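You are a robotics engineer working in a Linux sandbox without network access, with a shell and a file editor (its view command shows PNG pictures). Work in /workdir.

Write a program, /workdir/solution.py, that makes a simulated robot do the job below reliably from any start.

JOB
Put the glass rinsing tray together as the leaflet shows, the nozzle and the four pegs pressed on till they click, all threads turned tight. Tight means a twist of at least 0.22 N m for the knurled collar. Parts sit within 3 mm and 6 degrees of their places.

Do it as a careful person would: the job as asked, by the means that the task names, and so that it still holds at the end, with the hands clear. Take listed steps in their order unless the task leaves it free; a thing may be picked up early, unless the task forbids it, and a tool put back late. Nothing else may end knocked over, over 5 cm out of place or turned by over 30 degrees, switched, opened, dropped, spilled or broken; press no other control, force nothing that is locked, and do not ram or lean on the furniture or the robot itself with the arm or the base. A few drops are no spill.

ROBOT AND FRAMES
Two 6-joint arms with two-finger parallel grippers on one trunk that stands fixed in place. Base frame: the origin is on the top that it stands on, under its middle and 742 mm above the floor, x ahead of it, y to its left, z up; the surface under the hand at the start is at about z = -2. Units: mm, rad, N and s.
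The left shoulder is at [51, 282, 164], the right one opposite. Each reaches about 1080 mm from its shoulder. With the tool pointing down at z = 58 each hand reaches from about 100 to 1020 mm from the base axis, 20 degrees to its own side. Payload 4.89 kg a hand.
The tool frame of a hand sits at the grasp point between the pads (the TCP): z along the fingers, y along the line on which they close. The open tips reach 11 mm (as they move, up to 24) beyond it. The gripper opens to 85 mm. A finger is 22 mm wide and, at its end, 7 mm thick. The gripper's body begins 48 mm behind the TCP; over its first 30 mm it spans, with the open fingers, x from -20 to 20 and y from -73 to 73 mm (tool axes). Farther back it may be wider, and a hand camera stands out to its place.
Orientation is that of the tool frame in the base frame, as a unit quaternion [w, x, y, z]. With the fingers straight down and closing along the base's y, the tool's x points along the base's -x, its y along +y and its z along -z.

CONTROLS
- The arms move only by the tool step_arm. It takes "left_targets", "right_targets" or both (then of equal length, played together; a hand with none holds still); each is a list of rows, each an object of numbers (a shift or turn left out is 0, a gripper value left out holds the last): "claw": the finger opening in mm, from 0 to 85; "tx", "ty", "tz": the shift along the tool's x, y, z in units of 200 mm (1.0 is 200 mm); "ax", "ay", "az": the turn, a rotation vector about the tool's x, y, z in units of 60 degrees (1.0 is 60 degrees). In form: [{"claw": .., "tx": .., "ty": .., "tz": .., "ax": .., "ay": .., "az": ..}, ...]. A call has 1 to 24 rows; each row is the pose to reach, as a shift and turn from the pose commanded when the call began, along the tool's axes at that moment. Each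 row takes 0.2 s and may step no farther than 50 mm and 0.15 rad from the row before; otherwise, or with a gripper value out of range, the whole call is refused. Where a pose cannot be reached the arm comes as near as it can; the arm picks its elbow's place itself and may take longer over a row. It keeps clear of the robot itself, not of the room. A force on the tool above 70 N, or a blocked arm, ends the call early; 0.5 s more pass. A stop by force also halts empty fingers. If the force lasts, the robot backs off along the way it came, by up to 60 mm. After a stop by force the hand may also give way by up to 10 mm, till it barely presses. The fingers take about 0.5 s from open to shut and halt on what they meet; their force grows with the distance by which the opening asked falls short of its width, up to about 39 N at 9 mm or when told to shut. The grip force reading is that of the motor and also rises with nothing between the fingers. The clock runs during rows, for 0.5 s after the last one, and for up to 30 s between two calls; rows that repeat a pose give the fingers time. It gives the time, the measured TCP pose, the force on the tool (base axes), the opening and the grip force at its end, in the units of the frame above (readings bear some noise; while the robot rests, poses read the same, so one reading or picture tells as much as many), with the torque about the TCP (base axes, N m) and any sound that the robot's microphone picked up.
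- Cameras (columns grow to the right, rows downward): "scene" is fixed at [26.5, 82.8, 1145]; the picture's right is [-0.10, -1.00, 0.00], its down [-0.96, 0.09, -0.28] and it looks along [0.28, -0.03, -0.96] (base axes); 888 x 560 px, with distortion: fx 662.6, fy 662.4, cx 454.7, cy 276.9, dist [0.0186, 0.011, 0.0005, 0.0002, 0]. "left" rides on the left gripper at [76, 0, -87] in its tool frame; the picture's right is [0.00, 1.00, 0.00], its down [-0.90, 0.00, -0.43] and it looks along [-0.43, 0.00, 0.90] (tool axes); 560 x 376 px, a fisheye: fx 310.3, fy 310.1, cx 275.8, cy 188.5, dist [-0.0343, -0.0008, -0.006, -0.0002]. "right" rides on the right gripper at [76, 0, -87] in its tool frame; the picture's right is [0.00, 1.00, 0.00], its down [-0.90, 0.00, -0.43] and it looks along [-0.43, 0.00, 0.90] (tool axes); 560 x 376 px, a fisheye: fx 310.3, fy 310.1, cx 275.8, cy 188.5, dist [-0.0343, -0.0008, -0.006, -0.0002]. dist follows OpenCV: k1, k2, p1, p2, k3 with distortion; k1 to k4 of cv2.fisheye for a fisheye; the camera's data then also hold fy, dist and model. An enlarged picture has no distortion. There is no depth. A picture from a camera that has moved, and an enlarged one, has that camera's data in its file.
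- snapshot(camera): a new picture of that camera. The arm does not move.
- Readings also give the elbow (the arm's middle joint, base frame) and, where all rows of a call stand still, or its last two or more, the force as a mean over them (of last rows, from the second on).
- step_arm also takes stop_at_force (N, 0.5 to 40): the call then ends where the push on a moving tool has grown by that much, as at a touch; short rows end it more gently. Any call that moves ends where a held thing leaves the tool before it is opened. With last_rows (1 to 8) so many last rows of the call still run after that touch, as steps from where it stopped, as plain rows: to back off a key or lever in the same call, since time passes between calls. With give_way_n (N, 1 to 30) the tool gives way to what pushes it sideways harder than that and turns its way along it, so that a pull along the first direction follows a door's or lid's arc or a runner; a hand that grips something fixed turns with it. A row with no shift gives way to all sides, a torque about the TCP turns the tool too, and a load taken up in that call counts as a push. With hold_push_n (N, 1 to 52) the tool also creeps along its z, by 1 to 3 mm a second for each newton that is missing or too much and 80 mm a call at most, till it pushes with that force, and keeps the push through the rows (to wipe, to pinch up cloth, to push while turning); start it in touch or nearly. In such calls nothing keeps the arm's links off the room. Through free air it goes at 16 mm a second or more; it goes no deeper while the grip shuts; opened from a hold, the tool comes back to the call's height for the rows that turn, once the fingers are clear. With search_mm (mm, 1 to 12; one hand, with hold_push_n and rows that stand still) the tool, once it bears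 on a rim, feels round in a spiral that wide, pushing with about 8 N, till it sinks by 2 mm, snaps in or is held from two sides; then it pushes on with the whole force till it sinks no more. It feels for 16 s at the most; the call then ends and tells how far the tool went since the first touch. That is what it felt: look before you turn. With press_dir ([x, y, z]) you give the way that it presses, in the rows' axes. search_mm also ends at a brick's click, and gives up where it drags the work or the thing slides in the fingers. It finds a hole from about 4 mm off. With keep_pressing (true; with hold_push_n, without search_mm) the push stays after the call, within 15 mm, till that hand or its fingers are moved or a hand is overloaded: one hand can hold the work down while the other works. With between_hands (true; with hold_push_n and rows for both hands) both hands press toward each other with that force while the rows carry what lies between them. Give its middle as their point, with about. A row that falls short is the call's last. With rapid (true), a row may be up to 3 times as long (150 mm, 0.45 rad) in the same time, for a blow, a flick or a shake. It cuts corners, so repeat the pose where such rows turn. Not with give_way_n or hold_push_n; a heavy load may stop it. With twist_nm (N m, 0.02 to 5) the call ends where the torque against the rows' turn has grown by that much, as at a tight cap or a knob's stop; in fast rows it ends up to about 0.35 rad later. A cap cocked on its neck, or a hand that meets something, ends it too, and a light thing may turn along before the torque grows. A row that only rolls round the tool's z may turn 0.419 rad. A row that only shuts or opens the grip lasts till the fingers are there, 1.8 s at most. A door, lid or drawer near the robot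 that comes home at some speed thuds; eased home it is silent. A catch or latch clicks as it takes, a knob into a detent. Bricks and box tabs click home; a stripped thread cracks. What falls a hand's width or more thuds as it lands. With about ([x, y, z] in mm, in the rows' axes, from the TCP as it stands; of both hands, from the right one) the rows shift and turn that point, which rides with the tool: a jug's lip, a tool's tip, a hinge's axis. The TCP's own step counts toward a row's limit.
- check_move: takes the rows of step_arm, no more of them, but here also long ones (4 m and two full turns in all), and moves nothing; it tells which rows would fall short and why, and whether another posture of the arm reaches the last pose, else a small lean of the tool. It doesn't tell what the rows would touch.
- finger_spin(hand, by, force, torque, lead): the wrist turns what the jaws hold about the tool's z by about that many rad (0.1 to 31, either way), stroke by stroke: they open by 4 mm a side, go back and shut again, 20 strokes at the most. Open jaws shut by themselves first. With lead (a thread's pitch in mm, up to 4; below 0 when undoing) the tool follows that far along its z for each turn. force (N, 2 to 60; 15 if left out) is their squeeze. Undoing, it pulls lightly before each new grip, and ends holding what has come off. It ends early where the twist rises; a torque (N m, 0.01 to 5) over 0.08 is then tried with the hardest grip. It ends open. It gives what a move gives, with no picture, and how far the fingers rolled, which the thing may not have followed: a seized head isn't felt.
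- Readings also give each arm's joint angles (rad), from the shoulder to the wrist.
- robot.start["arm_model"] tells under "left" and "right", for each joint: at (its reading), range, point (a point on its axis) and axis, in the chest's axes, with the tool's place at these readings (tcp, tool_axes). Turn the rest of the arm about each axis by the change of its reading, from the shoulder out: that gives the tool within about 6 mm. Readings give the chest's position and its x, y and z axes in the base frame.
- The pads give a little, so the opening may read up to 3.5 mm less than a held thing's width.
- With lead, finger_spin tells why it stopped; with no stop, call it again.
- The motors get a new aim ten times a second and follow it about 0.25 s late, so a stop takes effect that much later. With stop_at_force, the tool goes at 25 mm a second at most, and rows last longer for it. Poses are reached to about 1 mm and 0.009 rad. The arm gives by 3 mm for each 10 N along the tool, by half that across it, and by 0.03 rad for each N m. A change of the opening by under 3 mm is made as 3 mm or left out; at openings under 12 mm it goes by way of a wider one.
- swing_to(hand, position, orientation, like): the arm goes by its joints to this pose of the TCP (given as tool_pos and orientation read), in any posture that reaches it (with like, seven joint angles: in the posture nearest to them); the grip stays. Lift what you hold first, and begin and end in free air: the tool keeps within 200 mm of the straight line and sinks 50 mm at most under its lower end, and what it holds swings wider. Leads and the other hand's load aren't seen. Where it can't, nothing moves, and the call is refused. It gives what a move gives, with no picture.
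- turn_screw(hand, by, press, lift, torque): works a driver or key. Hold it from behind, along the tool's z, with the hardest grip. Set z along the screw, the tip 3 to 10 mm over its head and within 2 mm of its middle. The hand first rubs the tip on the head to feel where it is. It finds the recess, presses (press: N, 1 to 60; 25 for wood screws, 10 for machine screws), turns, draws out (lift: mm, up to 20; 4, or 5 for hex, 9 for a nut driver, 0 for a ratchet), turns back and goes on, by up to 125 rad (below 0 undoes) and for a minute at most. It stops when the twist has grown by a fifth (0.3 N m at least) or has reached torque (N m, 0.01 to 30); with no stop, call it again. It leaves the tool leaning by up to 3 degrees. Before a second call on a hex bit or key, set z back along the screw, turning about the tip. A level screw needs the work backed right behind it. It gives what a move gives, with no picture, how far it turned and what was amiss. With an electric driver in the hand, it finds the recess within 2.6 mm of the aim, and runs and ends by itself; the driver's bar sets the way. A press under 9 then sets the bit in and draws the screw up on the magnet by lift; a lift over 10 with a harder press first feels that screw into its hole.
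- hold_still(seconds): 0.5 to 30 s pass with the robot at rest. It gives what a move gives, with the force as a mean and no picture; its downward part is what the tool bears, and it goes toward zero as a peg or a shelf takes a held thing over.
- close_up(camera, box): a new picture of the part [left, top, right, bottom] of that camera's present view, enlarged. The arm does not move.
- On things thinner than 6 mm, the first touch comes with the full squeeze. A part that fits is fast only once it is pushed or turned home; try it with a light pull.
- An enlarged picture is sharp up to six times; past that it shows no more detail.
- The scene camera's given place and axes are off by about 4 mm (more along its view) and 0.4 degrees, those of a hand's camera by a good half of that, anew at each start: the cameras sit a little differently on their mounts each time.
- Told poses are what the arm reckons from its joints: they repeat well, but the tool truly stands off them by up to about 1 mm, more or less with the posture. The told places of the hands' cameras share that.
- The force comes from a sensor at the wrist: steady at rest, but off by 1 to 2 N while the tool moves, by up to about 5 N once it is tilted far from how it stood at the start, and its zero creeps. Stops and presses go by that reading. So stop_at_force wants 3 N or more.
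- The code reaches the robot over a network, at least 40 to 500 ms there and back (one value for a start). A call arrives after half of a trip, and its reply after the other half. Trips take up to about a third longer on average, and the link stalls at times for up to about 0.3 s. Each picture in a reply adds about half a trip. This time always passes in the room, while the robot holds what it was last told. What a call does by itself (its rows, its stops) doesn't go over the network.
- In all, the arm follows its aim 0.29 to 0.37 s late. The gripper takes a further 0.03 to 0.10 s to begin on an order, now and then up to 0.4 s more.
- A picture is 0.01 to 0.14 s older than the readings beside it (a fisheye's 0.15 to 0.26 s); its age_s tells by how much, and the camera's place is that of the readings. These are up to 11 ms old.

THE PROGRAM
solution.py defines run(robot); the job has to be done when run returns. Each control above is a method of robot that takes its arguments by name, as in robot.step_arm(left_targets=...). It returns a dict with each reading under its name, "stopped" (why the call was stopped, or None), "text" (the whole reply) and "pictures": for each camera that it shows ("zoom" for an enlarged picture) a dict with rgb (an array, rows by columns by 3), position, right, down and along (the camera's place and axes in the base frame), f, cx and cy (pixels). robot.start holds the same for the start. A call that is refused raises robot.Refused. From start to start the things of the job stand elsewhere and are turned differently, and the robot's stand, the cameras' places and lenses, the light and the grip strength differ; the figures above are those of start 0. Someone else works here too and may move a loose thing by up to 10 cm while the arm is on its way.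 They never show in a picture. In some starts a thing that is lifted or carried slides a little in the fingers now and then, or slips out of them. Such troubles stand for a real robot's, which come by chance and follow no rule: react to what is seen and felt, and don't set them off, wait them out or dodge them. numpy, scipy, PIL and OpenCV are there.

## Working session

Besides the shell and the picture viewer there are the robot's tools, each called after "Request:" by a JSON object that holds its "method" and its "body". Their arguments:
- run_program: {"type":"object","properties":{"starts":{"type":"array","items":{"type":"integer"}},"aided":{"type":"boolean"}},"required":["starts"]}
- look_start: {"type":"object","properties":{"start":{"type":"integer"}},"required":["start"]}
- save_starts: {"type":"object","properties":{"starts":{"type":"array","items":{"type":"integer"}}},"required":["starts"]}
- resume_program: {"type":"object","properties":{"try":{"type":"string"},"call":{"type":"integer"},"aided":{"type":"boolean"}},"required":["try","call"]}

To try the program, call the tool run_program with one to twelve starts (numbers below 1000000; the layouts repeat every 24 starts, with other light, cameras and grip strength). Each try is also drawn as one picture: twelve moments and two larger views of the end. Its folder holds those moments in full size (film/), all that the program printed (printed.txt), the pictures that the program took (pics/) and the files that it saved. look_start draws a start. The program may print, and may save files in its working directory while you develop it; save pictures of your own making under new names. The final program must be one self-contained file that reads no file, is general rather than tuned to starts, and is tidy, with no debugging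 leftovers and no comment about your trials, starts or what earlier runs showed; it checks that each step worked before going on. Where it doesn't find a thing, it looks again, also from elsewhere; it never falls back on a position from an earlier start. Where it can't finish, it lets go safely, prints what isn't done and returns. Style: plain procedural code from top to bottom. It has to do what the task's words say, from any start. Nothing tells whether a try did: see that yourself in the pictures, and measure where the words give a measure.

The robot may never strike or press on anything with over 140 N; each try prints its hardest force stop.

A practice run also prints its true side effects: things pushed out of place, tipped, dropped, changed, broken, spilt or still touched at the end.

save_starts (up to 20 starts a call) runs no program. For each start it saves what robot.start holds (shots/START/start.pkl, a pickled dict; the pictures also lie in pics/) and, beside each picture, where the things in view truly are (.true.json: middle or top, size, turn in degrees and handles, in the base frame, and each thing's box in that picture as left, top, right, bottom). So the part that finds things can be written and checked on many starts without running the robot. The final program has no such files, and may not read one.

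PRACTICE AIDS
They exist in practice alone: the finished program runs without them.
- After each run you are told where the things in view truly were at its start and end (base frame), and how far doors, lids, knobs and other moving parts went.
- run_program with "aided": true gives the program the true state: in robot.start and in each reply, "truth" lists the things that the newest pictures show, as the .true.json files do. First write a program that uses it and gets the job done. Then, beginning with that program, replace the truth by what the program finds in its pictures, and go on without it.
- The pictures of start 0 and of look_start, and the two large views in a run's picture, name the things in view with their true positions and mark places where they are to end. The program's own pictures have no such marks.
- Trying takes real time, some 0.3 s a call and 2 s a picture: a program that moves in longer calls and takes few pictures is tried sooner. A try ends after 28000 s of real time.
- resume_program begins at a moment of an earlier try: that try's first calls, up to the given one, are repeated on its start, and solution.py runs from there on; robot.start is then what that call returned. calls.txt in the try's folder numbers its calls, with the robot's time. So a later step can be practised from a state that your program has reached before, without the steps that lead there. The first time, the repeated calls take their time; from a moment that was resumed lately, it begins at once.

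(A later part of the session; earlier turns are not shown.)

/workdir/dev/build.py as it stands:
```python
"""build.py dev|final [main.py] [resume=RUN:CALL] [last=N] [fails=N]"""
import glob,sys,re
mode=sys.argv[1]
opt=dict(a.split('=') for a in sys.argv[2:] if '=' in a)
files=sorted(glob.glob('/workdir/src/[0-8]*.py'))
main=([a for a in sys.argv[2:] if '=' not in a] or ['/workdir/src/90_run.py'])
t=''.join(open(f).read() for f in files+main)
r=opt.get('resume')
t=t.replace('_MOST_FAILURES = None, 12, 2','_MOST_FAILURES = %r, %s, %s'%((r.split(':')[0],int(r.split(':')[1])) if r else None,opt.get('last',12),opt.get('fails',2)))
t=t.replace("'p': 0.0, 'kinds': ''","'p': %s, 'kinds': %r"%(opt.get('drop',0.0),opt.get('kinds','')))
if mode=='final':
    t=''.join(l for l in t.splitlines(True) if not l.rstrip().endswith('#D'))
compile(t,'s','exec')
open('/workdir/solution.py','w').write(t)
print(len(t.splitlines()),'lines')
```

```bash
cd /workdir && python3 dev/build.py final && python3 dev/lint.py; diff dev/final_032.py solution.py; awk 'length>120' solution.py | wc -l
```

```text
1788 lines
lines 1788 over 130 []
1192a1193,1196
> def raised(pose, distance):
>     return shifted(pose, distance * Z)
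> 
> 
1197,1198c1201,1202
< def effort(job, hand, poses, opening, obstacles, other_joints, rise):
<     """For each pose of the tool, how hard it is to reach and to leave again upward; infinite where it can't be done."""
---
> def effort(job, hand, poses, opening, obstacles, other_joints, rise, leave=raised):
>     """For each pose of the tool, how hard it is to reach and to leave again; infinite where it can't be done."""
1202c1206
<     ways = [[shifted(pose, Z * up) for pose in poses] for up in (14, 35, 0.7 * rise, rise)]
---
>     ways = [[leave(pose, distance) for pose in poses] for distance in (14, 35, 0.7 * rise, rise)]
1211,1212c1215,1225
< def plan_transfer(job, thing, places):
<     """The easiest way to bring a part to one of the places; its cost is infinite if there is none."""
---
> def can_draw_back(thing, grasp, obstacles):
>     """Whether a part meets nothing when it is drawn back along the fingers."""
>     poses = [compose(backed_off(compose(thing['pose'], grasp), distance), invert(grasp)) for distance in (10, 30, 50)]
>     return gap_to_obstacles(np.array([load_balls(thing['kind'], pose) for pose in poses]), obstacles).min() > 0
> 
> 
> def plan_transfer(job, thing, places, leave=raised):
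>     """The easiest way to bring a part to one of the places; its cost is infinite if there is none.
> 
>     A part that can't be lifted straight up, as close by an arm's foot, is drawn back along the fingers.
>     """
1221a1235,1236
>         if leave is backed_off:
>             fitting &= [can_draw_back(thing, grasp, obstacles) for grasp in grasps]
1229c1244
<         taking = effort(job, hand, [compose(pose, grasp) for grasp in grasps], opening, obstacles, other, 70)
---
>         taking = effort(job, hand, [compose(pose, grasp) for grasp in grasps], opening, obstacles, other, 70, leave)
1237c1252,1254
<                             place=places[total.argmin()], thing=thing)
---
>                             place=places[total.argmin()], thing=thing, leave=leave)
>     if places and np.isinf(plan['cost']) and leave is raised:
>         return plan_transfer(job, thing, places, backed_off)
1335c1352
<     move(job, hand, shifted(tool_pose(job, hand), 50 * Z), step=12)
---
>     move(job, hand, plan['leave'](tool_pose(job, hand), 50), step=12)
0
```

Request:
{"method": "run_program", "body": {"starts": [176]}}

```text
start 176: the program ran to its end; ended at 1476 s after 811 calls; force stops 0; side effects: none; picture: runs/034_start176/film.png
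truly, at the start (base frame, mm): rinser pan middle [289.0, 35.0, 18.0], turned -2.0 degrees; drain strainer middle [586.0, 314.0, 1.0], turned 134.0 degrees; valve stem middle [303.0, -375.0, 33.0], turned -106.0 degrees; red seal middle [409.0, -445.0, -5.0], turned 19.0 degrees; black rinser star middle [253.0, -271.0, -3.0], turned 82.0 degrees; drip grid middle [364.0, 200.0, 13.0], turned -85.0 degrees; drip grid middle [243.0, 356.0, 13.0], turned -113.0 degrees; knurled collar middle [177.0, -437.0, 3.0], turned 87.0 degrees; spray nozzle middle [444.0, 310.0, 1.0], turned -84.0 degrees; blue glass peg middle [276.0, -158.0, 0.0], turned -126.0 degrees; blue glass peg middle [187.0, -100.0, 0.0], turned 143.0 degrees; blue glass peg middle [267.0, -472.0, 0.0], turned -26.0 degrees; blue glass peg middle [417.0, -233.0, 0.0], turned -76.0 degrees; leaflet middle [612.0, 7.0, 123.0], turned -93.0 degrees; stem holder middle [303.0, -375.0, 1.0], turned -106.0 degrees
truly, at the end (base frame, mm): rinser pan middle [289.0, 36.0, 18.0], turned -2.0 degrees; drain strainer middle [274.0, 36.0, 13.0], turned 86.0 degrees; red seal middle [385.0, 31.0, 29.0], turned 85.0 degrees; black rinser star middle [385.0, 31.0, 56.0], turned 118.0 degrees; drip grid middle [181.0, 40.0, 25.0], turned -2.0 degrees; drip grid middle [274.0, 37.0, 25.0], turned 178.0 degrees; knurled collar middle [385.0, 32.0, 26.0], turned 141.0 degrees; spray nozzle middle [385.0, 31.0, 74.0], turned -113.0 degrees; blue glass peg middle [182.0, 88.0, 66.0], turned 154.0 degrees; blue glass peg middle [179.0, -8.0, 66.0], turned -122.0 degrees; blue glass peg middle [276.0, 84.0, 66.0], turned 164.0 degrees; blue glass peg middle [272.0, -12.0, 66.0], turned -137.0 degrees
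At the grid: the grid is no longer where it was
At the peg: the peg has slipped
At the peg: the peg has slipped
The tray is put together.
```

Request:
{"method": "save_starts", "body": {"starts": [1008,1009,1010,1011,1012,1013,1014,1015,1016,1017,1018,1019,1020,1021,1022,1023,1024,1025,1026,1027]}}

```text
shots/1008: start.pkl, pics/000_scene.true.json, pics/000_right.true.json, pics/000_left.true.json
shots/1009: start.pkl, pics/000_scene.true.json, pics/000_right.true.json, pics/000_left.true.json
shots/1010: start.pkl, pics/000_scene.true.json, pics/000_right.true.json, pics/000_left.true.json
shots/1011: start.pkl, pics/000_scene.true.json, pics/000_right.true.json, pics/000_left.true.json
shots/1012: start.pkl, pics/000_scene.true.json, pics/000_right.true.json, pics/000_left.true.json
shots/1013: start.pkl, pics/000_scene.true.json, pics/000_right.true.json, pics/000_left.true.json
shots/1014: start.pkl, pics/000_scene.true.json, pics/000_right.true.json, pics/000_left.true.json
shots/1015: start.pkl, pics/000_scene.true.json, pics/000_right.true.json, pics/000_left.true.json
shots/1016: start.pkl, pics/000_scene.true.json, pics/000_right.true.json, pics/000_left.true.json
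shots/1017: start.pkl, pics/000_scene.true.json, pics/000_right.true.json, pics/000_left.true.json
shots/1018: start.pkl, pics/000_scene.true.json, pics/000_right.true.json, pics/000_left.true.json
shots/1019: start.pkl, pics/000_scene.true.json, pics/000_right.true.json, pics/000_left.true.json
shots/1020: start.pkl, pics/000_scene.true.json, pics/000_right.true.json, pics/000_left.true.json
shots/1021: start.pkl, pics/000_scene.true.json, pics/000_right.true.json, pics/000_left.true.json
shots/1022: start.pkl, pics/000_scene.true.json, pics/000_right.true.json, pics/000_left.true.json
shots/1023: start.pkl, pics/000_scene.true.json, pics/000_right.true.json, pics/000_left.true.json
shots/1024: start.pkl, pics/000_scene.true.json, pics/000_right.true.json, pics/000_left.true.json
shots/1025: start.pkl, pics/000_scene.true.json, pics/000_right.true.json, pics/000_left.true.json
shots/1026: start.pkl, pics/000_scene.true.json, pics/000_right.true.json, pics/000_left.true.json
shots/1027: start.pkl, pics/000_scene.true.json, pics/000_right.true.json, pics/000_left.true.json
```

```bash
cd /workdir && md5sum solution.py runs/034_start176/solution.py && cp solution.py dev/final_034.py && rm -rf dev/src_034 && cp -r src dev/src_034 && cat > dev/shifts.py <<'E'
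import glob,json,numpy as np
def things(s):
    o={}
    for f in glob.glob(f'/workdir/shots/{s}/pics/*.true.json'):
        for t in json.load(open(f))['things']: o[t['name']]=np.array(t['centre'])
    return o
S=sorted(int(d.split('/')[-1]) for d in glob.glob('/workdir/shots/*'));n=0
for s in S:
    if s<24: continue
    a,b=things(s),things(s%24);k=[k for k in ('rinser pan','leaflet','black rinser star','knurled collar') if k in a and k in b]
    d=a[k[0]]-b[k[0]];n+=1
    if np.abs(d[:2]).max()>3: print(s,'layout',s%24,d)
print(n,'starts compared')
E
python3 dev/shifts.py
```

```text
75f35f957a37d2a1fd9f25fa937f5f72  solution.py
75f35f957a37d2a1fd9f25fa937f5f72  runs/034_start176/solution.py
20 starts compared
```

View /workdir/runs/034_start176/film.png

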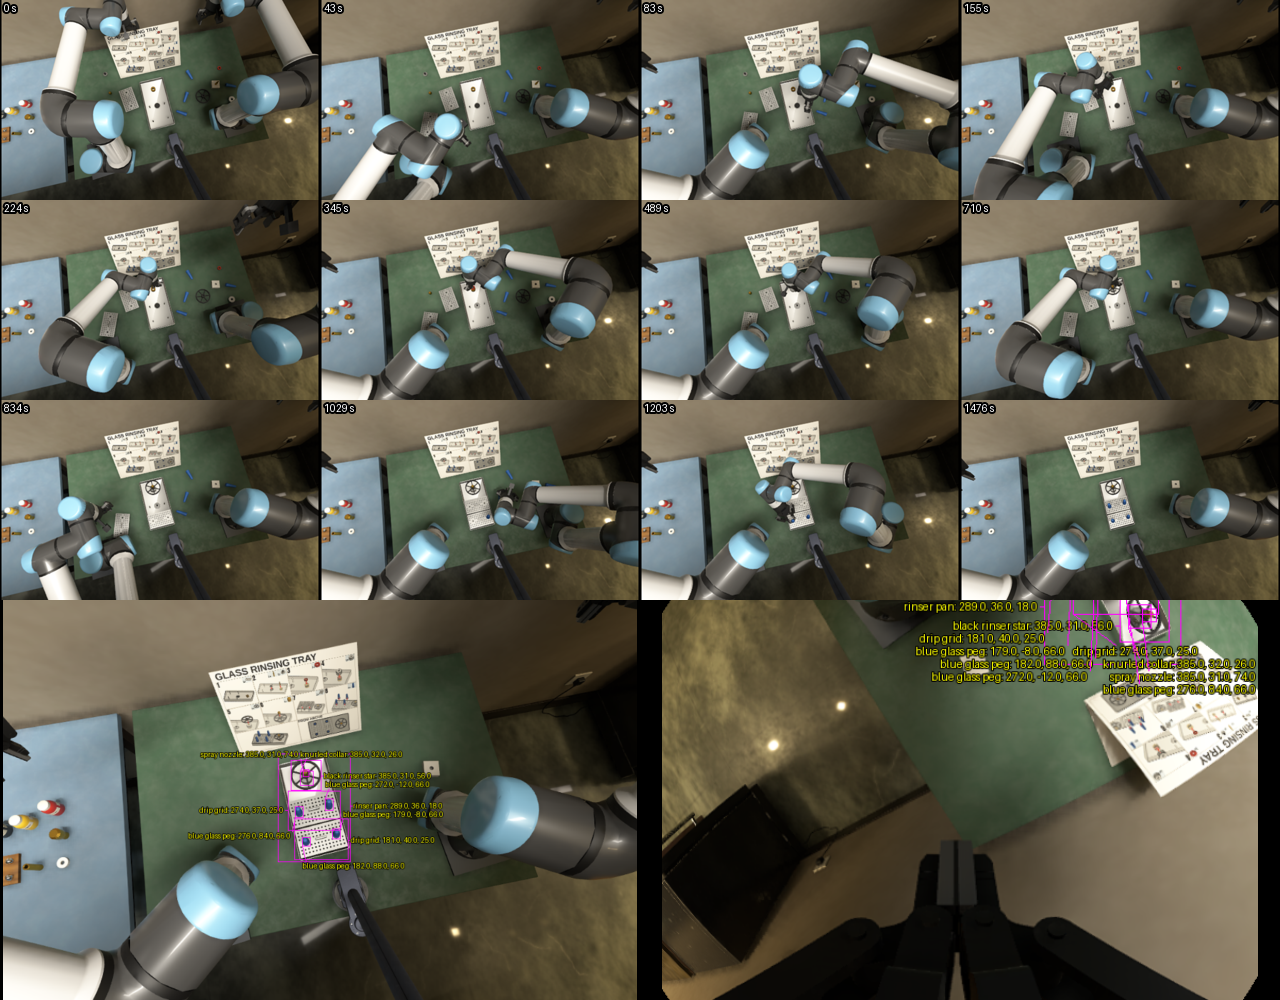

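Request:
{"method": "run_program", "body": {"starts": [178,179,180,181,182,183,184,185,186,187,188,189]}}

```text
start 178: the program ran to its end; ended at 1185 s after 669 calls; force stops 0; side effects: none; picture: runs/036_start178/film.png
truly, at the start (base frame, mm): rinser pan middle [234.0, 9.0, 19.0], turned -36.0 degrees; drain strainer middle [482.0, 282.0, 2.0], turned 22.0 degrees; valve stem middle [351.0, -354.0, 34.0], turned -106.0 degrees; red seal middle [194.0, -246.0, -4.0], turned 7.0 degrees; black rinser star middle [410.0, -211.0, -2.0], turned -94.0 degrees; drip grid middle [317.0, 270.0, 14.0], turned -68.0 degrees; drip grid middle [326.0, 441.0, 14.0], turned -139.0 degrees; knurled collar middle [560.0, -284.0, 4.0], turned 168.0 degrees; spray nozzle middle [443.0, 99.0, 2.0], turned 5.0 degrees; blue glass peg middle [501.0, -187.0, 1.0], turned 13.0 degrees; blue glass peg middle [473.0, -75.0, 1.0], turned -18.0 degrees; blue glass peg middle [647.0, -231.0, 1.0], turned -49.0 degrees; blue glass peg middle [528.0, -418.0, 1.0], turned 95.0 degrees; leaflet middle [639.0, 52.0, 124.0], turned -84.0 degrees; stem holder middle [351.0, -354.0, 2.0], turned -106.0 degrees
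truly, at the end (base frame, mm): rinser pan middle [232.0, 8.0, 19.0], turned -37.0 degrees; drain strainer middle [221.0, 17.0, 14.0], turned -30.0 degrees; black rinser star middle [309.0, -50.0, 57.0], turned -98.0 degrees; drip grid middle [145.0, 72.0, 26.0], turned 144.0 degrees; drip grid middle [220.0, 16.0, 26.0], turned 143.0 degrees; knurled collar middle [309.0, -50.0, 27.0], turned -158.0 degrees; spray nozzle middle [309.0, -49.0, 75.0], turned -17.0 degrees; blue glass peg middle [117.0, 33.0, 67.0], turned -51.0 degrees; blue glass peg middle [192.0, -22.0, 67.0], turned -156.0 degrees; blue glass peg middle [174.0, 110.0, 67.0], turned -98.0 degrees; blue glass peg middle [249.0, 55.0, 67.0], turned -97.0 degrees
The tray is put together.

start 179: the program ran to its end; ended at 1322 s after 738 calls; force stops 0; side effects: none; picture: runs/036_start179/film.png
truly, at the start (base frame, mm): rinser pan middle [285.0, -77.0, 24.0], turned -1.0 degrees; drain strainer middle [408.0, 151.0, 7.0], turned 36.0 degrees; valve stem middle [283.0, -428.0, 39.0], turned -89.0 degrees; red seal middle [126.0, -225.0, 1.0], turned -169.0 degrees; black rinser star middle [293.0, -296.0, 3.0], turned 179.0 degrees; drip grid middle [281.0, 117.0, 19.0], turned -68.0 degrees; drip grid middle [267.0, 354.0, 19.0], turned 162.0 degrees; knurled collar middle [389.0, -375.0, 9.0], turned 122.0 degrees; spray nozzle middle [448.0, 322.0, 7.0], turned 131.0 degrees; blue glass peg middle [391.0, -467.0, 6.0], turned 92.0 degrees; blue glass peg middle [447.0, -256.0, 6.0], turned -162.0 degrees; blue glass peg middle [559.0, -311.0, 6.0], turned 138.0 degrees; blue glass peg middle [485.0, -511.0, 6.0], turned -23.0 degrees; leaflet middle [633.0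, -28.0, 129.0], turned -92.0 degrees; stem holder middle [283.0, -428.0, 7.0], turned -89.0 degrees
truly, at the end (base frame, mm): rinser pan middle [284.0, -79.0, 24.0], turned -1.0 degrees; drain strainer middle [269.0, -77.0, 19.0], turned 5.0 degrees; valve stem middle [380.0, -80.0, 45.0], turned -62.0 degrees; red seal middle [381.0, -81.0, 35.0], turned 149.0 degrees; black rinser star middle [380.0, -80.0, 62.0], turned -121.0 degrees; drip grid middle [176.0, -77.0, 31.0], turned -1.0 degrees; drip grid middle [269.0, -78.0, 31.0], turned 179.0 degrees; knurled collar middle [380.0, -80.0, 32.0], turned 134.0 degrees; spray nozzle middle [380.0, -80.0, 80.0], turned 98.0 degrees; blue glass peg middle [176.0, -125.0, 72.0], turned -15.0 degrees; blue glass peg middle [269.0, -126.0, 72.0], turned 10.0 degrees; blue glass peg middle [270.0, -30.0, 72.0], turned 1.0 degrees; blue glass peg middle [177.0, -29.0, 72.0], turned -64.0 degrees
At the collar: the arm stopped on its way: stopped in row 5 (right hand): the held thing left the tool; the commanded pose is now the measured one
The tray is put together.

start 180: the program ran to its end; ended at 1718 s after 869 calls; force stops 0; side effects: none; picture: runs/036_start180/film.png
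truly, at the start (base frame, mm): rinser pan middle [257.0, 64.0, 23.0], turned -161.0 degrees; drain strainer middle [262.0, 247.0, 6.0], turned -62.0 degrees; valve stem middle [398.0, -384.0, 38.0], turned -79.0 degrees; red seal middle [428.0, -187.0, 0.0], turned -73.0 degrees; black rinser star middle [136.0, -271.0, 2.0], turned 55.0 degrees; drip grid middle [499.0, 342.0, 18.0], turned -69.0 degrees; drip grid middle [197.0, 431.0, 18.0], turned -173.0 degrees; knurled collar middle [557.0, -333.0, 8.0], turned 89.0 degrees; spray nozzle middle [301.0, 359.0, 6.0], turned -130.0 degrees; blue glass peg middle [303.0, -221.0, 5.0], turned 141.0 degrees; blue glass peg middle [334.0, -119.0, 5.0], turned -93.0 degrees; blue glass peg middle [319.0, -377.0, 5.0], turned -17.0 degrees; blue glass peg middle [469.0, -338.0, 5.0], turned 150.0 degrees; leaflet middle [567.0, 22.0, 128.0], turned -82.0 degrees; stem holder middle [398.0, -384.0, 6.0], turned -79.0 degrees
truly, at the end (base frame, mm): rinser pan middle [256.0, 63.0, 23.0], turned -161.0 degrees; drain strainer middle [271.0, 67.0, 18.0], turned -88.0 degrees; red seal middle [166.0, 31.0, 34.0], turned -12.0 degrees; black rinser star middle [165.0, 31.0, 61.0], turned 19.0 degrees; drip grid middle [359.0, 99.0, 30.0], turned -160.0 degrees; drip grid middle [271.0, 67.0, 30.0], turned 20.0 degrees; knurled collar middle [166.0, 31.0, 31.0], turned 148.0 degrees; spray nozzle middle [165.0, 30.0, 79.0], turned -34.0 degrees; blue glass peg middle [342.0, 144.0, 71.0], turned 171.0 degrees; blue glass peg middle [374.0, 54.0, 71.0], turned 141.0 degrees; blue glass peg middle [286.0, 23.0, 71.0], turned 150.0 degrees; blue glass peg middle [255.0, 113.0, 71.0], turned -162.0 degrees
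At the seal: the seal has slipped
At the nozzle: the arm stopped on its way: stopped in row 6 (right hand): the held thing left the tool; the commanded pose is now the measured one
At the grid: the arm stopped on its way: stopped in row 7 (left hand): the held thing left the tool; the commanded pose is now the measured one
The tray is put together.

start 181: the program ran to its end; ended at 1308 s after 706 calls; force stops 0; side effects: none; picture: runs/036_start181/film.png
truly, at the start (base frame, mm): rinser pan middle [159.0, 187.0, 25.0], turned 1.0 degrees; drain strainer middle [510.0, 338.0, 8.0], turned -14.0 degrees; valve stem middle [422.0, -338.0, 40.0], turned -114.0 degrees; red seal middle [131.0, -25.0, 2.0], turned -150.0 degrees; black rinser star middle [181.0, -257.0, 4.0], turned -41.0 degrees; drip grid middle [417.0, 159.0, 20.0], turned -13.0 degrees; drip grid middle [326.0, 435.0, 20.0], turned 82.0 degrees; knurled collar middle [620.0, -283.0, 10.0], turned 146.0 degrees; spray nozzle middle [526.0, 279.0, 8.0], turned -24.0 degrees; blue glass peg middle [389.0, -388.0, 7.0], turned -179.0 degrees; blue glass peg middle [331.0, -299.0, 7.0], turned 140.0 degrees; blue glass peg middle [461.0, -216.0, 7.0], turned -7.0 degrees; blue glass peg middle [531.0, -104.0, 9.0], turned 97.0 degrees; leaflet middle [644.0, 39.0, 130.0], turned -83.0 degrees; stem holder middle [422.0, -338.0, 8.0], turned -114.0 degrees
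truly, at the end (base frame, mm): rinser pan middle [159.0, 187.0, 25.0], turned 1.0 degrees; drain strainer middle [144.0, 186.0, 20.0], turned -58.0 degrees; black rinser star middle [255.0, 187.0, 63.0], turned 2.0 degrees; drip grid middle [51.0, 185.0, 32.0], turned -180.0 degrees; drip grid middle [144.0, 186.0, 32.0], turned 1.0 degrees; knurled collar middle [255.0, 188.0, 33.0], turned -156.0 degrees; spray nozzle middle [255.0, 187.0, 81.0], turned -24.0 degrees; blue glass peg middle [143.0, 235.0, 73.0], turned -179.0 degrees; blue glass peg middle [52.0, 137.0, 73.0], turned -119.0 degrees; blue glass peg middle [145.0, 138.0, 73.0], turned -179.0 degrees; blue glass peg middle [51.0, 234.0, 73.0], turned -163.0 degrees
The tray is put together.

start 182: the program ran to its end; ended at 1615 s after 737 calls; force stops 0; side effects: none; picture: runs/036_start182/film.png
truly, at the start (base frame, mm): rinser pan middle [290.0, -98.0, 19.0], turned -87.0 degrees; drain strainer middle [454.0, -33.0, 2.0], turned 90.0 degrees; valve stem middle [401.0, -425.0, 34.0], turned -111.0 degrees; red seal middle [462.0, -163.0, -4.0], turned 84.0 degrees; black rinser star middle [190.0, -504.0, -2.0], turned -169.0 degrees; drip grid middle [230.0, 159.0, 14.0], turned -65.0 degrees; drip grid middle [295.0, 335.0, 14.0], turned -72.0 degrees; knurled collar middle [283.0, -321.0, 4.0], turned -109.0 degrees; spray nozzle middle [449.0, -94.0, 2.0], turned -42.0 degrees; blue glass peg middle [512.0, -390.0, 1.0], turned -137.0 degrees; blue glass peg middle [361.0, -308.0, 1.0], turned -161.0 degrees; blue glass peg middle [380.0, -543.0, 1.0], turned -104.0 degrees; blue glass peg middle [432.0, -255.0, 1.0], turned -121.0 degrees; leaflet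 middle [604.0, -67.0, 124.0], turned -84.0 degrees; stem holder middle [401.0, -425.0, 2.0], turned -111.0 degrees
truly, at the end (base frame, mm): rinser pan middle [290.0, -98.0, 19.0], turned -87.0 degrees; drain strainer middle [289.0, -83.0, 14.0], turned 65.0 degrees; valve stem middle [295.0, -194.0, 40.0], turned -73.0 degrees; red seal middle [295.0, -194.0, 30.0], turned 93.0 degrees; black rinser star middle [295.0, -194.0, 57.0], turned -147.0 degrees; drip grid middle [284.0, 10.0, 26.0], turned -87.0 degrees; drip grid middle [289.0, -83.0, 26.0], turned -87.0 degrees; knurled collar middle [296.0, -194.0, 27.0], turned -105.0 degrees; spray nozzle middle [295.0, -195.0, 75.0], turned -48.0 degrees; blue glass peg middle [236.0, 7.0, 67.0], turned -71.0 degrees; blue glass peg middle [332.0, 13.0, 67.0], turned -131.0 degrees; blue glass peg middle [336.0, -80.0, 67.0], turned -104.0 degrees; blue glass peg middle [241.0, -86.0, 67.0], turned -73.0 degrees
The tray is put together.

start 183: the program ran to its end; ended at 1547 s after 739 calls; force stops 0; side effects: none; picture: runs/036_start183/film.png
truly, at the start (base frame, mm): rinser pan middle [192.0, 141.0, 24.0], turned 0.0 degrees; valve stem middle [330.0, -285.0, 39.0], turned -126.0 degrees; red seal middle [449.0, -423.0, 1.0], turned 78.0 degrees; black rinser star middle [139.0, -149.0, 4.0], turned 4.0 degrees; drip grid middle [293.0, 285.0, 20.0], turned -92.0 degrees; drip grid middle [321.0, 472.0, 20.0], turned 8.0 degrees; knurled collar middle [203.0, -347.0, 9.0], turned -152.0 degrees; spray nozzle middle [419.0, 387.0, 7.0], turned -44.0 degrees; blue glass peg middle [483.0, -311.0, 7.0], turned -8.0 degrees; blue glass peg middle [178.0, -244.0, 7.0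], turned -86.0 degrees; blue glass peg middle [256.0, -84.0, 7.0], turned -99.0 degrees; blue glass peg middle [405.0, 72.0, 7.0], turned 112.0 degrees; leaflet middle [561.0, 83.0, 129.0], turned -92.0 degrees; stem holder middle [330.0, -285.0, 8.0], turned -126.0 degrees
truly, at the end (base frame, mm): rinser pan middle [191.0, 141.0, 24.0], turned 0.0 degrees; drain strainer middle [176.0, 142.0, 19.0], turned -5.0 degrees; black rinser star middle [287.0, 141.0, 63.0], turned -1.0 degrees; drip grid middle [83.0, 141.0, 32.0], turned 180.0 degrees; drip grid middle [176.0, 141.0, 32.0], turned 180.0 degrees; knurled collar middle [287.0, 141.0, 33.0], turned -139.0 degrees; spray nozzle middle [287.0, 141.0, 81.0], turned -90.0 degrees; blue glass peg middle [83.0, 93.0, 72.0], turned -103.0 degrees; blue glass peg middle [176.0, 188.0, 73.0], turned -62.0 degrees; blue glass peg middle [84.0, 189.0, 72.0], turned 47.0 degrees; blue glass peg middle [176.0, 93.0, 73.0], turned -136.0 degrees
At the peg: the peg has slipped
The tray is put together.

start 184: the program ran to its end; ended at 1139 s after 699 calls; force stops 0; side effects: none; picture: runs/036_start184/film.png
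truly, at the start (base frame, mm): rinser pan middle [253.0, 62.0, 20.0], turned -171.0 degrees; drain strainer middle [460.0, 389.0, 3.0], turned 131.0 degrees; valve stem middle [320.0, -301.0, 35.0], turned -111.0 degrees; red seal middle [438.0, -83.0, -3.0], turned -102.0 degrees; black rinser star middle [357.0, -155.0, -1.0], turned 178.0 degrees; drip grid middle [375.0, 278.0, 15.0], turned 177.0 degrees; drip grid middle [332.0, 459.0, 15.0], turned 51.0 degrees; knurled collar middle [91.0, -211.0, 5.0], turned -117.0 degrees; spray nozzle middle [134.0, 186.0, 3.0], turned -122.0 degrees; blue glass peg middle [358.0, -67.0, 2.0], turned 93.0 degrees; blue glass peg middle [554.0, -339.0, 2.0], turned 167.0 degrees; blue glass peg middle [316.0, -399.0, 2.0], turned -103.0 degrees; blue glass peg middle [418.0, -242.0, 2.0], turned -69.0 degrees; leaflet middle [576.0, 114.0, 125.0], turned -89.0 degrees; stem holder middle [320.0, -301.0, 3.0], turned -111.0 degrees
truly, at the end (base frame, mm): rinser pan middle [252.0, 64.0, 20.0], turned -171.0 degrees; drain strainer middle [267.0, 66.0, 15.0], turned 80.0 degrees; valve stem middle [157.0, 49.0, 41.0], turned -37.0 degrees; red seal middle [156.0, 49.0, 31.0], turned -63.0 degrees; black rinser star middle [157.0, 49.0, 58.0], turned -112.0 degrees; drip grid middle [358.0, 80.0, 27.0], turned -171.0 degrees; drip grid middle [266.0, 66.0, 27.0], turned 9.0 degrees; knurled collar middle [157.0, 49.0, 28.0], turned -84.0 degrees; spray nozzle middle [157.0, 49.0, 76.0], turned -121.0 degrees; blue glass peg middle [351.0, 128.0, 68.0], turned 173.0 degrees; blue glass peg middle [366.0, 33.0, 68.0], turned -125.0 degrees; blue glass peg middle [274.0, 18.0, 68.0], turned 142.0 degrees; blue glass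 peg middle [259.0, 113.0, 68.0], turned -171.0 degrees
The tray is put together.

start 185: the program ran to its end; ended at 1222 s after 705 calls; force stops 0; side effects: none; picture: runs/036_start185/film.png
truly, at the start (base frame, mm): rinser pan middle [220.0, -33.0, 23.0], turned -79.0 degrees; drain strainer middle [370.0, 2.0, 6.0], turned -59.0 degrees; valve stem middle [248.0, -431.0, 38.0], turned -87.0 degrees; red seal middle [427.0, -147.0, 0.0], turned 124.0 degrees; black rinser star middle [347.0, -307.0, 3.0], turned 8.0 degrees; drip grid middle [266.0, 225.0, 19.0], turned -90.0 degrees; drip grid middle [272.0, 382.0, 19.0], turned -45.0 degrees; spray nozzle middle [368.0, 265.0, 6.0], turned 22.0 degrees; blue glass peg middle [384.0, -407.0, 6.0], turned -31.0 degrees; blue glass peg middle [379.0, -551.0, 6.0], turned 16.0 degrees; blue glass peg middle [499.0, -341.0, 6.0], turned 121.0 degrees; blue glass peg middle [256.0, -282.0, 6.0], turned 14.0 degrees; leaflet middle [562.0, -33.0, 128.0], turned -88.0 degrees; stem holder middle [248.0, -431.0, 7.0], turned -87.0 degrees
truly, at the end (base frame, mm): rinser pan middle [219.0, -32.0, 23.0], turned -79.0 degrees; drain strainer middle [216.0, -18.0, 18.0], turned -63.0 degrees; red seal middle [236.0, -126.0, 34.0], turned 104.0 degrees; black rinser star middle [237.0, -126.0, 62.0], turned 42.0 degrees; drip grid middle [198.0, 73.0, 31.0], turned -79.0 degrees; drip grid middle [216.0, -18.0, 31.0], turned -80.0 degrees; knurled collar middle [237.0, -127.0, 32.0], turned 88.0 degrees; spray nozzle middle [237.0, -127.0, 80.0], turned -51.0 degrees; blue glass peg middle [245.0, 83.0, 71.0], turned -124.0 degrees; blue glass peg middle [151.0, 64.0, 71.0],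 turned -95.0 degrees; blue glass peg middle [169.0, -27.0, 71.0], turned -78.0 degrees; blue glass peg middle [262.0, -9.0, 72.0], turned -112.0 degrees
The tray is put together.

start 186: the program ran to its end; ended at 1370 s after 754 calls; force stops 0; side effects: none; picture: runs/036_start186/film.png
truly, at the start (base frame, mm): rinser pan middle [258.0, 149.0, 19.0], turned 78.0 degrees; drain strainer middle [426.0, 281.0, 2.0], turned 124.0 degrees; valve stem middle [397.0, -227.0, 34.0], turned -112.0 degrees; red seal middle [581.0, -106.0, -4.0], turned -148.0 degrees; black rinser star middle [176.0, -153.0, -1.0], turned -175.0 degrees; drip grid middle [493.0, 522.0, 15.0], turned -174.0 degrees; drip grid middle [270.0, 582.0, 15.0], turned 80.0 degrees; knurled collar middle [450.0, -26.0, 4.0], turned -180.0 degrees; spray nozzle middle [362.0, 394.0, 2.0], turned 74.0 degrees; blue glass peg middle [498.0, -271.0, 2.0], turned 176.0 degrees; blue glass peg middle [349.0, -143.0, 2.0], turned 167.0 degrees; blue glass peg middle [428.0, -145.0, 2.0], turned -105.0 degrees; blue glass peg middle [233.0, -254.0, 2.0], turned -104.0 degrees; leaflet middle [585.0, 188.0, 124.0], turned -85.0 degrees; stem holder middle [397.0, -227.0, 3.0], turned -112.0 degrees
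truly, at the end (base frame, mm): rinser pan middle [256.0, 149.0, 19.0], turned 78.0 degrees; drain strainer middle [252.0, 135.0, 14.0], turned 97.0 degrees; black rinser star middle [274.0, 244.0, 57.0], turned -164.0 degrees; drip grid middle [234.0, 43.0, 27.0], turned 78.0 degrees; drip grid middle [253.0, 135.0, 27.0], turned 78.0 degrees; knurled collar middle [276.0, 243.0, 28.0], turned -165.0 degrees; spray nozzle middle [275.0, 244.0, 76.0], turned 44.0 degrees; blue glass peg middle [300.0, 125.0, 67.0], turned -115.0 degrees; blue glass peg middle [281.0, 34.0, 67.0], turned -116.0 degrees; blue glass peg middle [187.0, 53.0, 67.0], turned 32.0 degrees; blue glass peg middle [205.0, 144.0, 67.0], turned -101.0 degrees
At the peg: the peg has slid too far in the fingers
The tray is put together.

start 187: the program ran to its end; ended at 1396 s after 692 calls; force stops 0; side effects: none; picture: runs/036_start187/film.png
truly, at the start (base frame, mm): rinser pan middle [276.0, -39.0, 19.0], turned -95.0 degrees; drain strainer middle [429.0, -12.0, 2.0], turned -168.0 degrees; valve stem middle [423.0, -486.0, 34.0], turned -91.0 degrees; red seal middle [449.0, -377.0, -4.0], turned 160.0 degrees; black rinser star middle [197.0, -279.0, -1.0], turned -95.0 degrees; drip grid middle [187.0, 227.0, 15.0], turned -102.0 degrees; drip grid middle [386.0, 306.0, 15.0], turned -30.0 degrees; knurled collar middle [420.0, -226.0, 4.0], turned 105.0 degrees; spray nozzle middle [524.0, 283.0, 2.0], turned 57.0 degrees; blue glass peg middle [217.0, -450.0, 2.0], turned 46.0 degrees; blue glass peg middle [437.0, -110.0, 2.0], turned -29.0 degrees; blue glass peg middle [250.0, -582.0, 2.0], turned -81.0 degrees; blue glass peg middle [367.0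, -330.0, 2.0], turned -144.0 degrees; leaflet middle [642.0, -97.0, 124.0], turned -94.0 degrees; stem holder middle [423.0, -486.0, 3.0], turned -91.0 degrees
truly, at the end (base frame, mm): rinser pan middle [275.0, -39.0, 19.0], turned -95.0 degrees; drain strainer middle [276.0, -24.0, 14.0], turned 173.0 degrees; valve stem middle [266.0, -135.0, 40.0], turned -37.0 degrees; red seal middle [266.0, -136.0, 30.0], turned -163.0 degrees; black rinser star middle [266.0, -135.0, 58.0], turned -96.0 degrees; drip grid middle [277.0, -24.0, 27.0], turned -95.0 degrees; drip grid middle [284.0, 68.0, 27.0], turned -95.0 degrees; knurled collar middle [266.0, -135.0, 28.0], turned 95.0 degrees; spray nozzle middle [266.0, -135.0, 76.0], turned 15.0 degrees; blue glass peg middle [332.0, 64.0, 67.0], turned 99.0 degrees; blue glass peg middle [228.0, -20.0, 67.0], turned -96.0 degrees; blue glass peg middle [323.0, -29.0, 68.0], turned -109.0 degrees; blue glass peg middle [236.0, 73.0, 67.0], turned 144.0 degrees
The tray is put together.

start 188: the program ran to its end; ended at 1688 s after 854 calls; force stops 0; side effects: none; picture: runs/036_start188/film.png
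truly, at the start (base frame, mm): rinser pan middle [168.0, -65.0, 18.0], turned -87.0 degrees; drain strainer middle [309.0, 32.0, 1.0], turned -171.0 degrees; valve stem middle [361.0, -323.0, 33.0], turned -85.0 degrees; red seal middle [285.0, -295.0, -5.0], turned 95.0 degrees; black rinser star middle [470.0, -228.0, -3.0], turned -84.0 degrees; drip grid middle [81.0, 191.0, 13.0], turned 68.0 degrees; drip grid middle [312.0, 461.0, 13.0], turned 99.0 degrees; knurled collar middle [484.0, -402.0, 3.0], turned -65.0 degrees; spray nozzle middle [202.0, 204.0, 1.0], turned 12.0 degrees; blue glass peg middle [340.0, -76.0, 0.0], turned 22.0 degrees; blue glass peg middle [210.0, -486.0, 0.0], turned -162.0 degrees; blue glass peg middle [112.0, -308.0, 0.0], turned 178.0 degrees; blue glass peg middle [248.0, -368.0, 0.0], turned 160.0 degrees; leaflet middle [508.0, 88.0, 123.0], turned -84.0 degrees; stem holder middle [361.0, -323.0, 1.0], turned -85.0 degrees
truly, at the end (base frame, mm): rinser pan middle [167.0, -65.0, 18.0], turned -88.0 degrees; drain strainer middle [167.0, -50.0, 13.0], turned 177.0 degrees; valve stem middle [170.0, -162.0, 39.0], turned -43.0 degrees; red seal middle [170.0, -161.0, 29.0], turned 135.0 degrees; black rinser star middle [170.0, -162.0, 56.0], turned -28.0 degrees; drip grid middle [166.0, -50.0, 25.0], turned -88.0 degrees; drip grid middle [163.0, 43.0, 25.0], turned 92.0 degrees; knurled collar middle [171.0, -161.0, 26.0], turned -18.0 degrees; spray nozzle middle [170.0, -162.0, 74.0], turned -130.0 degrees; blue glass peg middle [115.0, 41.0, 66.0], turned -90.0 degrees; blue glass peg middle [119.0, -52.0, 66.0], turned -57.0 degrees; blue glass peg middle [214.0, -49.0, 66.0], turned -65.0 degrees; blue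 glass peg middle [211.0, 44.0, 66.0], turned -117.0 degrees
At the nozzle: the nozzle has slipped
At the nozzle: the nozzle is no longer where it was
The tray is put together.

start 189: the program ran to its end; ended at 1367 s after 814 calls; force stops 0; side effects: none; picture: runs/036_start189/film.png
truly, at the start (base frame, mm): rinser pan middle [257.0, 42.0, 25.0], turned -86.0 degrees; drain strainer middle [343.0, 435.0, 8.0], turned 96.0 degrees; valve stem middle [390.0, -333.0, 40.0], turned -106.0 degrees; red seal middle [304.0, -202.0, 2.0], turned 86.0 degrees; black rinser star middle [166.0, -245.0, 4.0], turned 55.0 degrees; drip grid middle [345.0, 321.0, 20.0], turned -85.0 degrees; drip grid middle [199.0, 353.0, 20.0], turned -178.0 degrees; knurled collar middle [512.0, -227.0, 10.0], turned 62.0 degrees; spray nozzle middle [456.0, 243.0, 8.0], turned -128.0 degrees; blue glass peg middle [331.0, -428.0, 7.0], turned -128.0 degrees; blue glass peg middle [190.0, -360.0, 7.0], turned 137.0 degrees; blue glass peg middle [425.0, -34.0, 7.0], turned -7.0 degrees; blue glass peg middle [450.0, -128.0, 7.0], turned 116.0 degrees; leaflet middle [608.0, 61.0, 130.0], turned -89.0 degrees; stem holder middle [390.0, -333.0, 8.0], turned -106.0 degrees
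truly, at the end (base frame, mm): rinser pan middle [255.0, 42.0, 25.0], turned -86.0 degrees; drain strainer middle [255.0, 57.0, 20.0], turned 24.0 degrees; valve stem middle [262.0, -54.0, 46.0], turned -57.0 degrees; red seal middle [261.0, -54.0, 36.0], turned 81.0 degrees; black rinser star middle [261.0, -54.0, 63.0], turned 34.0 degrees; drip grid middle [248.0, 150.0, 32.0], turned -86.0 degrees; drip grid middle [255.0, 56.0, 32.0], turned -87.0 degrees; knurled collar middle [262.0, -54.0, 34.0], turned 107.0 degrees; spray nozzle middle [261.0, -54.0, 81.0], turned -174.0 degrees; blue glass peg middle [206.0, 54.0, 73.0], turned -100.0 degrees; blue glass peg middle [302.0, 60.0, 73.0], turned -130.0 degrees; blue glass peg middle [200.0, 146.0, 73.0], turned -102.0 degrees; blue glass peg middle [296.0, 153.0, 73.0], turned -117.0 degrees
At the nozzle: the nozzle is no longer where it was
At the peg: the peg has slipped
The tray is put together.
```

```bash
cd /workdir && ls -d runs/035* 2>&1; for r in runs/035*; do [ -d "$r" ] && { echo "== $r: $(ls $r | tr '\n' ' ')"; cat $r/printed.txt 2>/dev/null; tail -1 $r/calls.txt 2>/dev/null; }; done; md5sum solution.py runs/036_start189/solution.py; python3 dev/lint.py; grep -nE "open\(|imread|imwrite|np\.load|pickle|truth|#D" solution.py | wc -l
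```

```text
ls: cannot access 'runs/035*': No such file or directory
75f35f957a37d2a1fd9f25fa937f5f72  solution.py
75f35f957a37d2a1fd9f25fa937f5f72  runs/036_start189/solution.py
lines 1788 over 130 []
0
```

View /workdir/runs/036_start180/film.png

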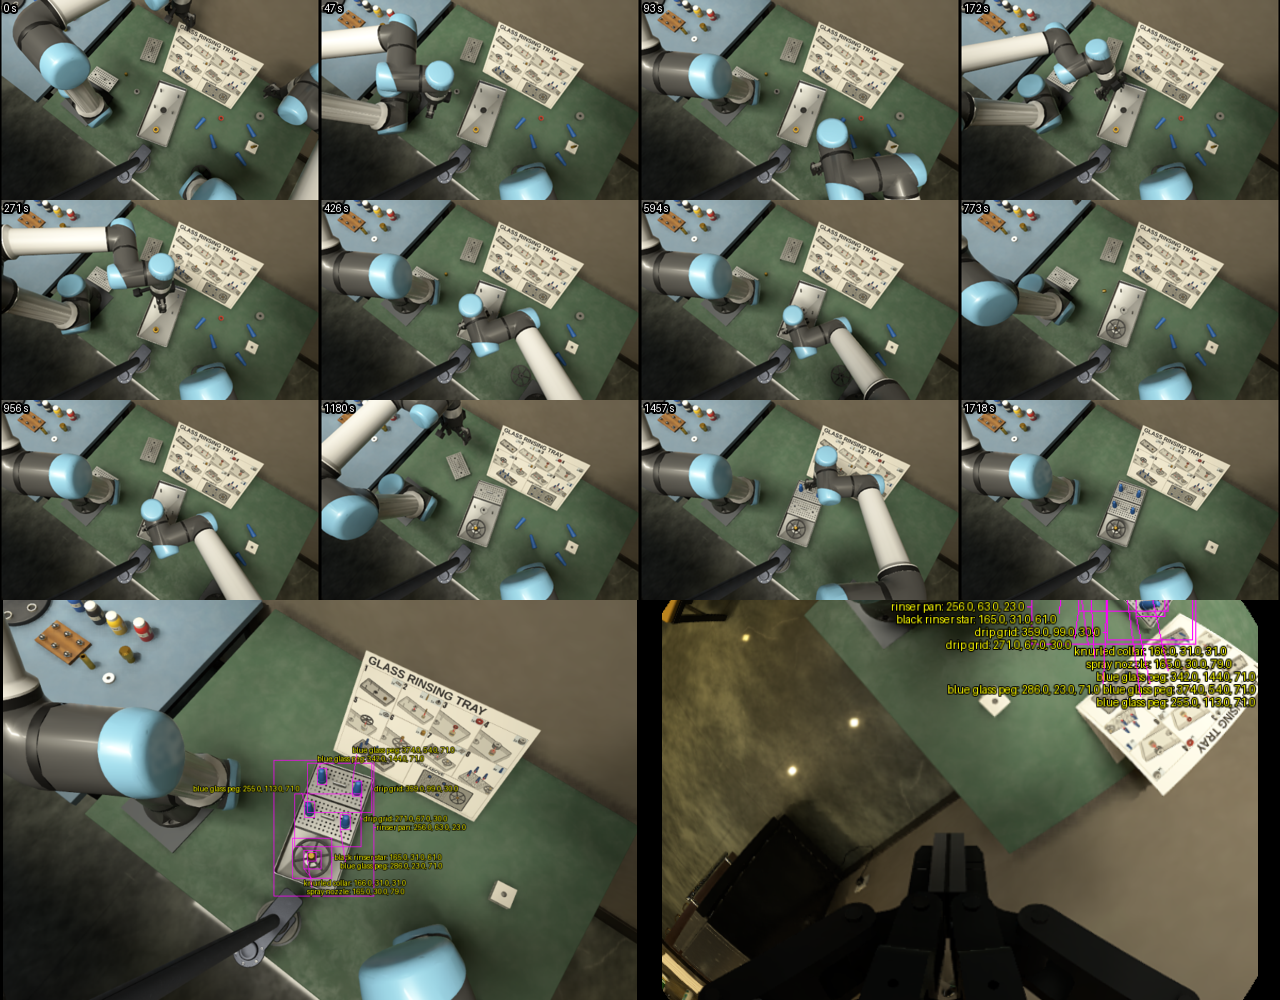

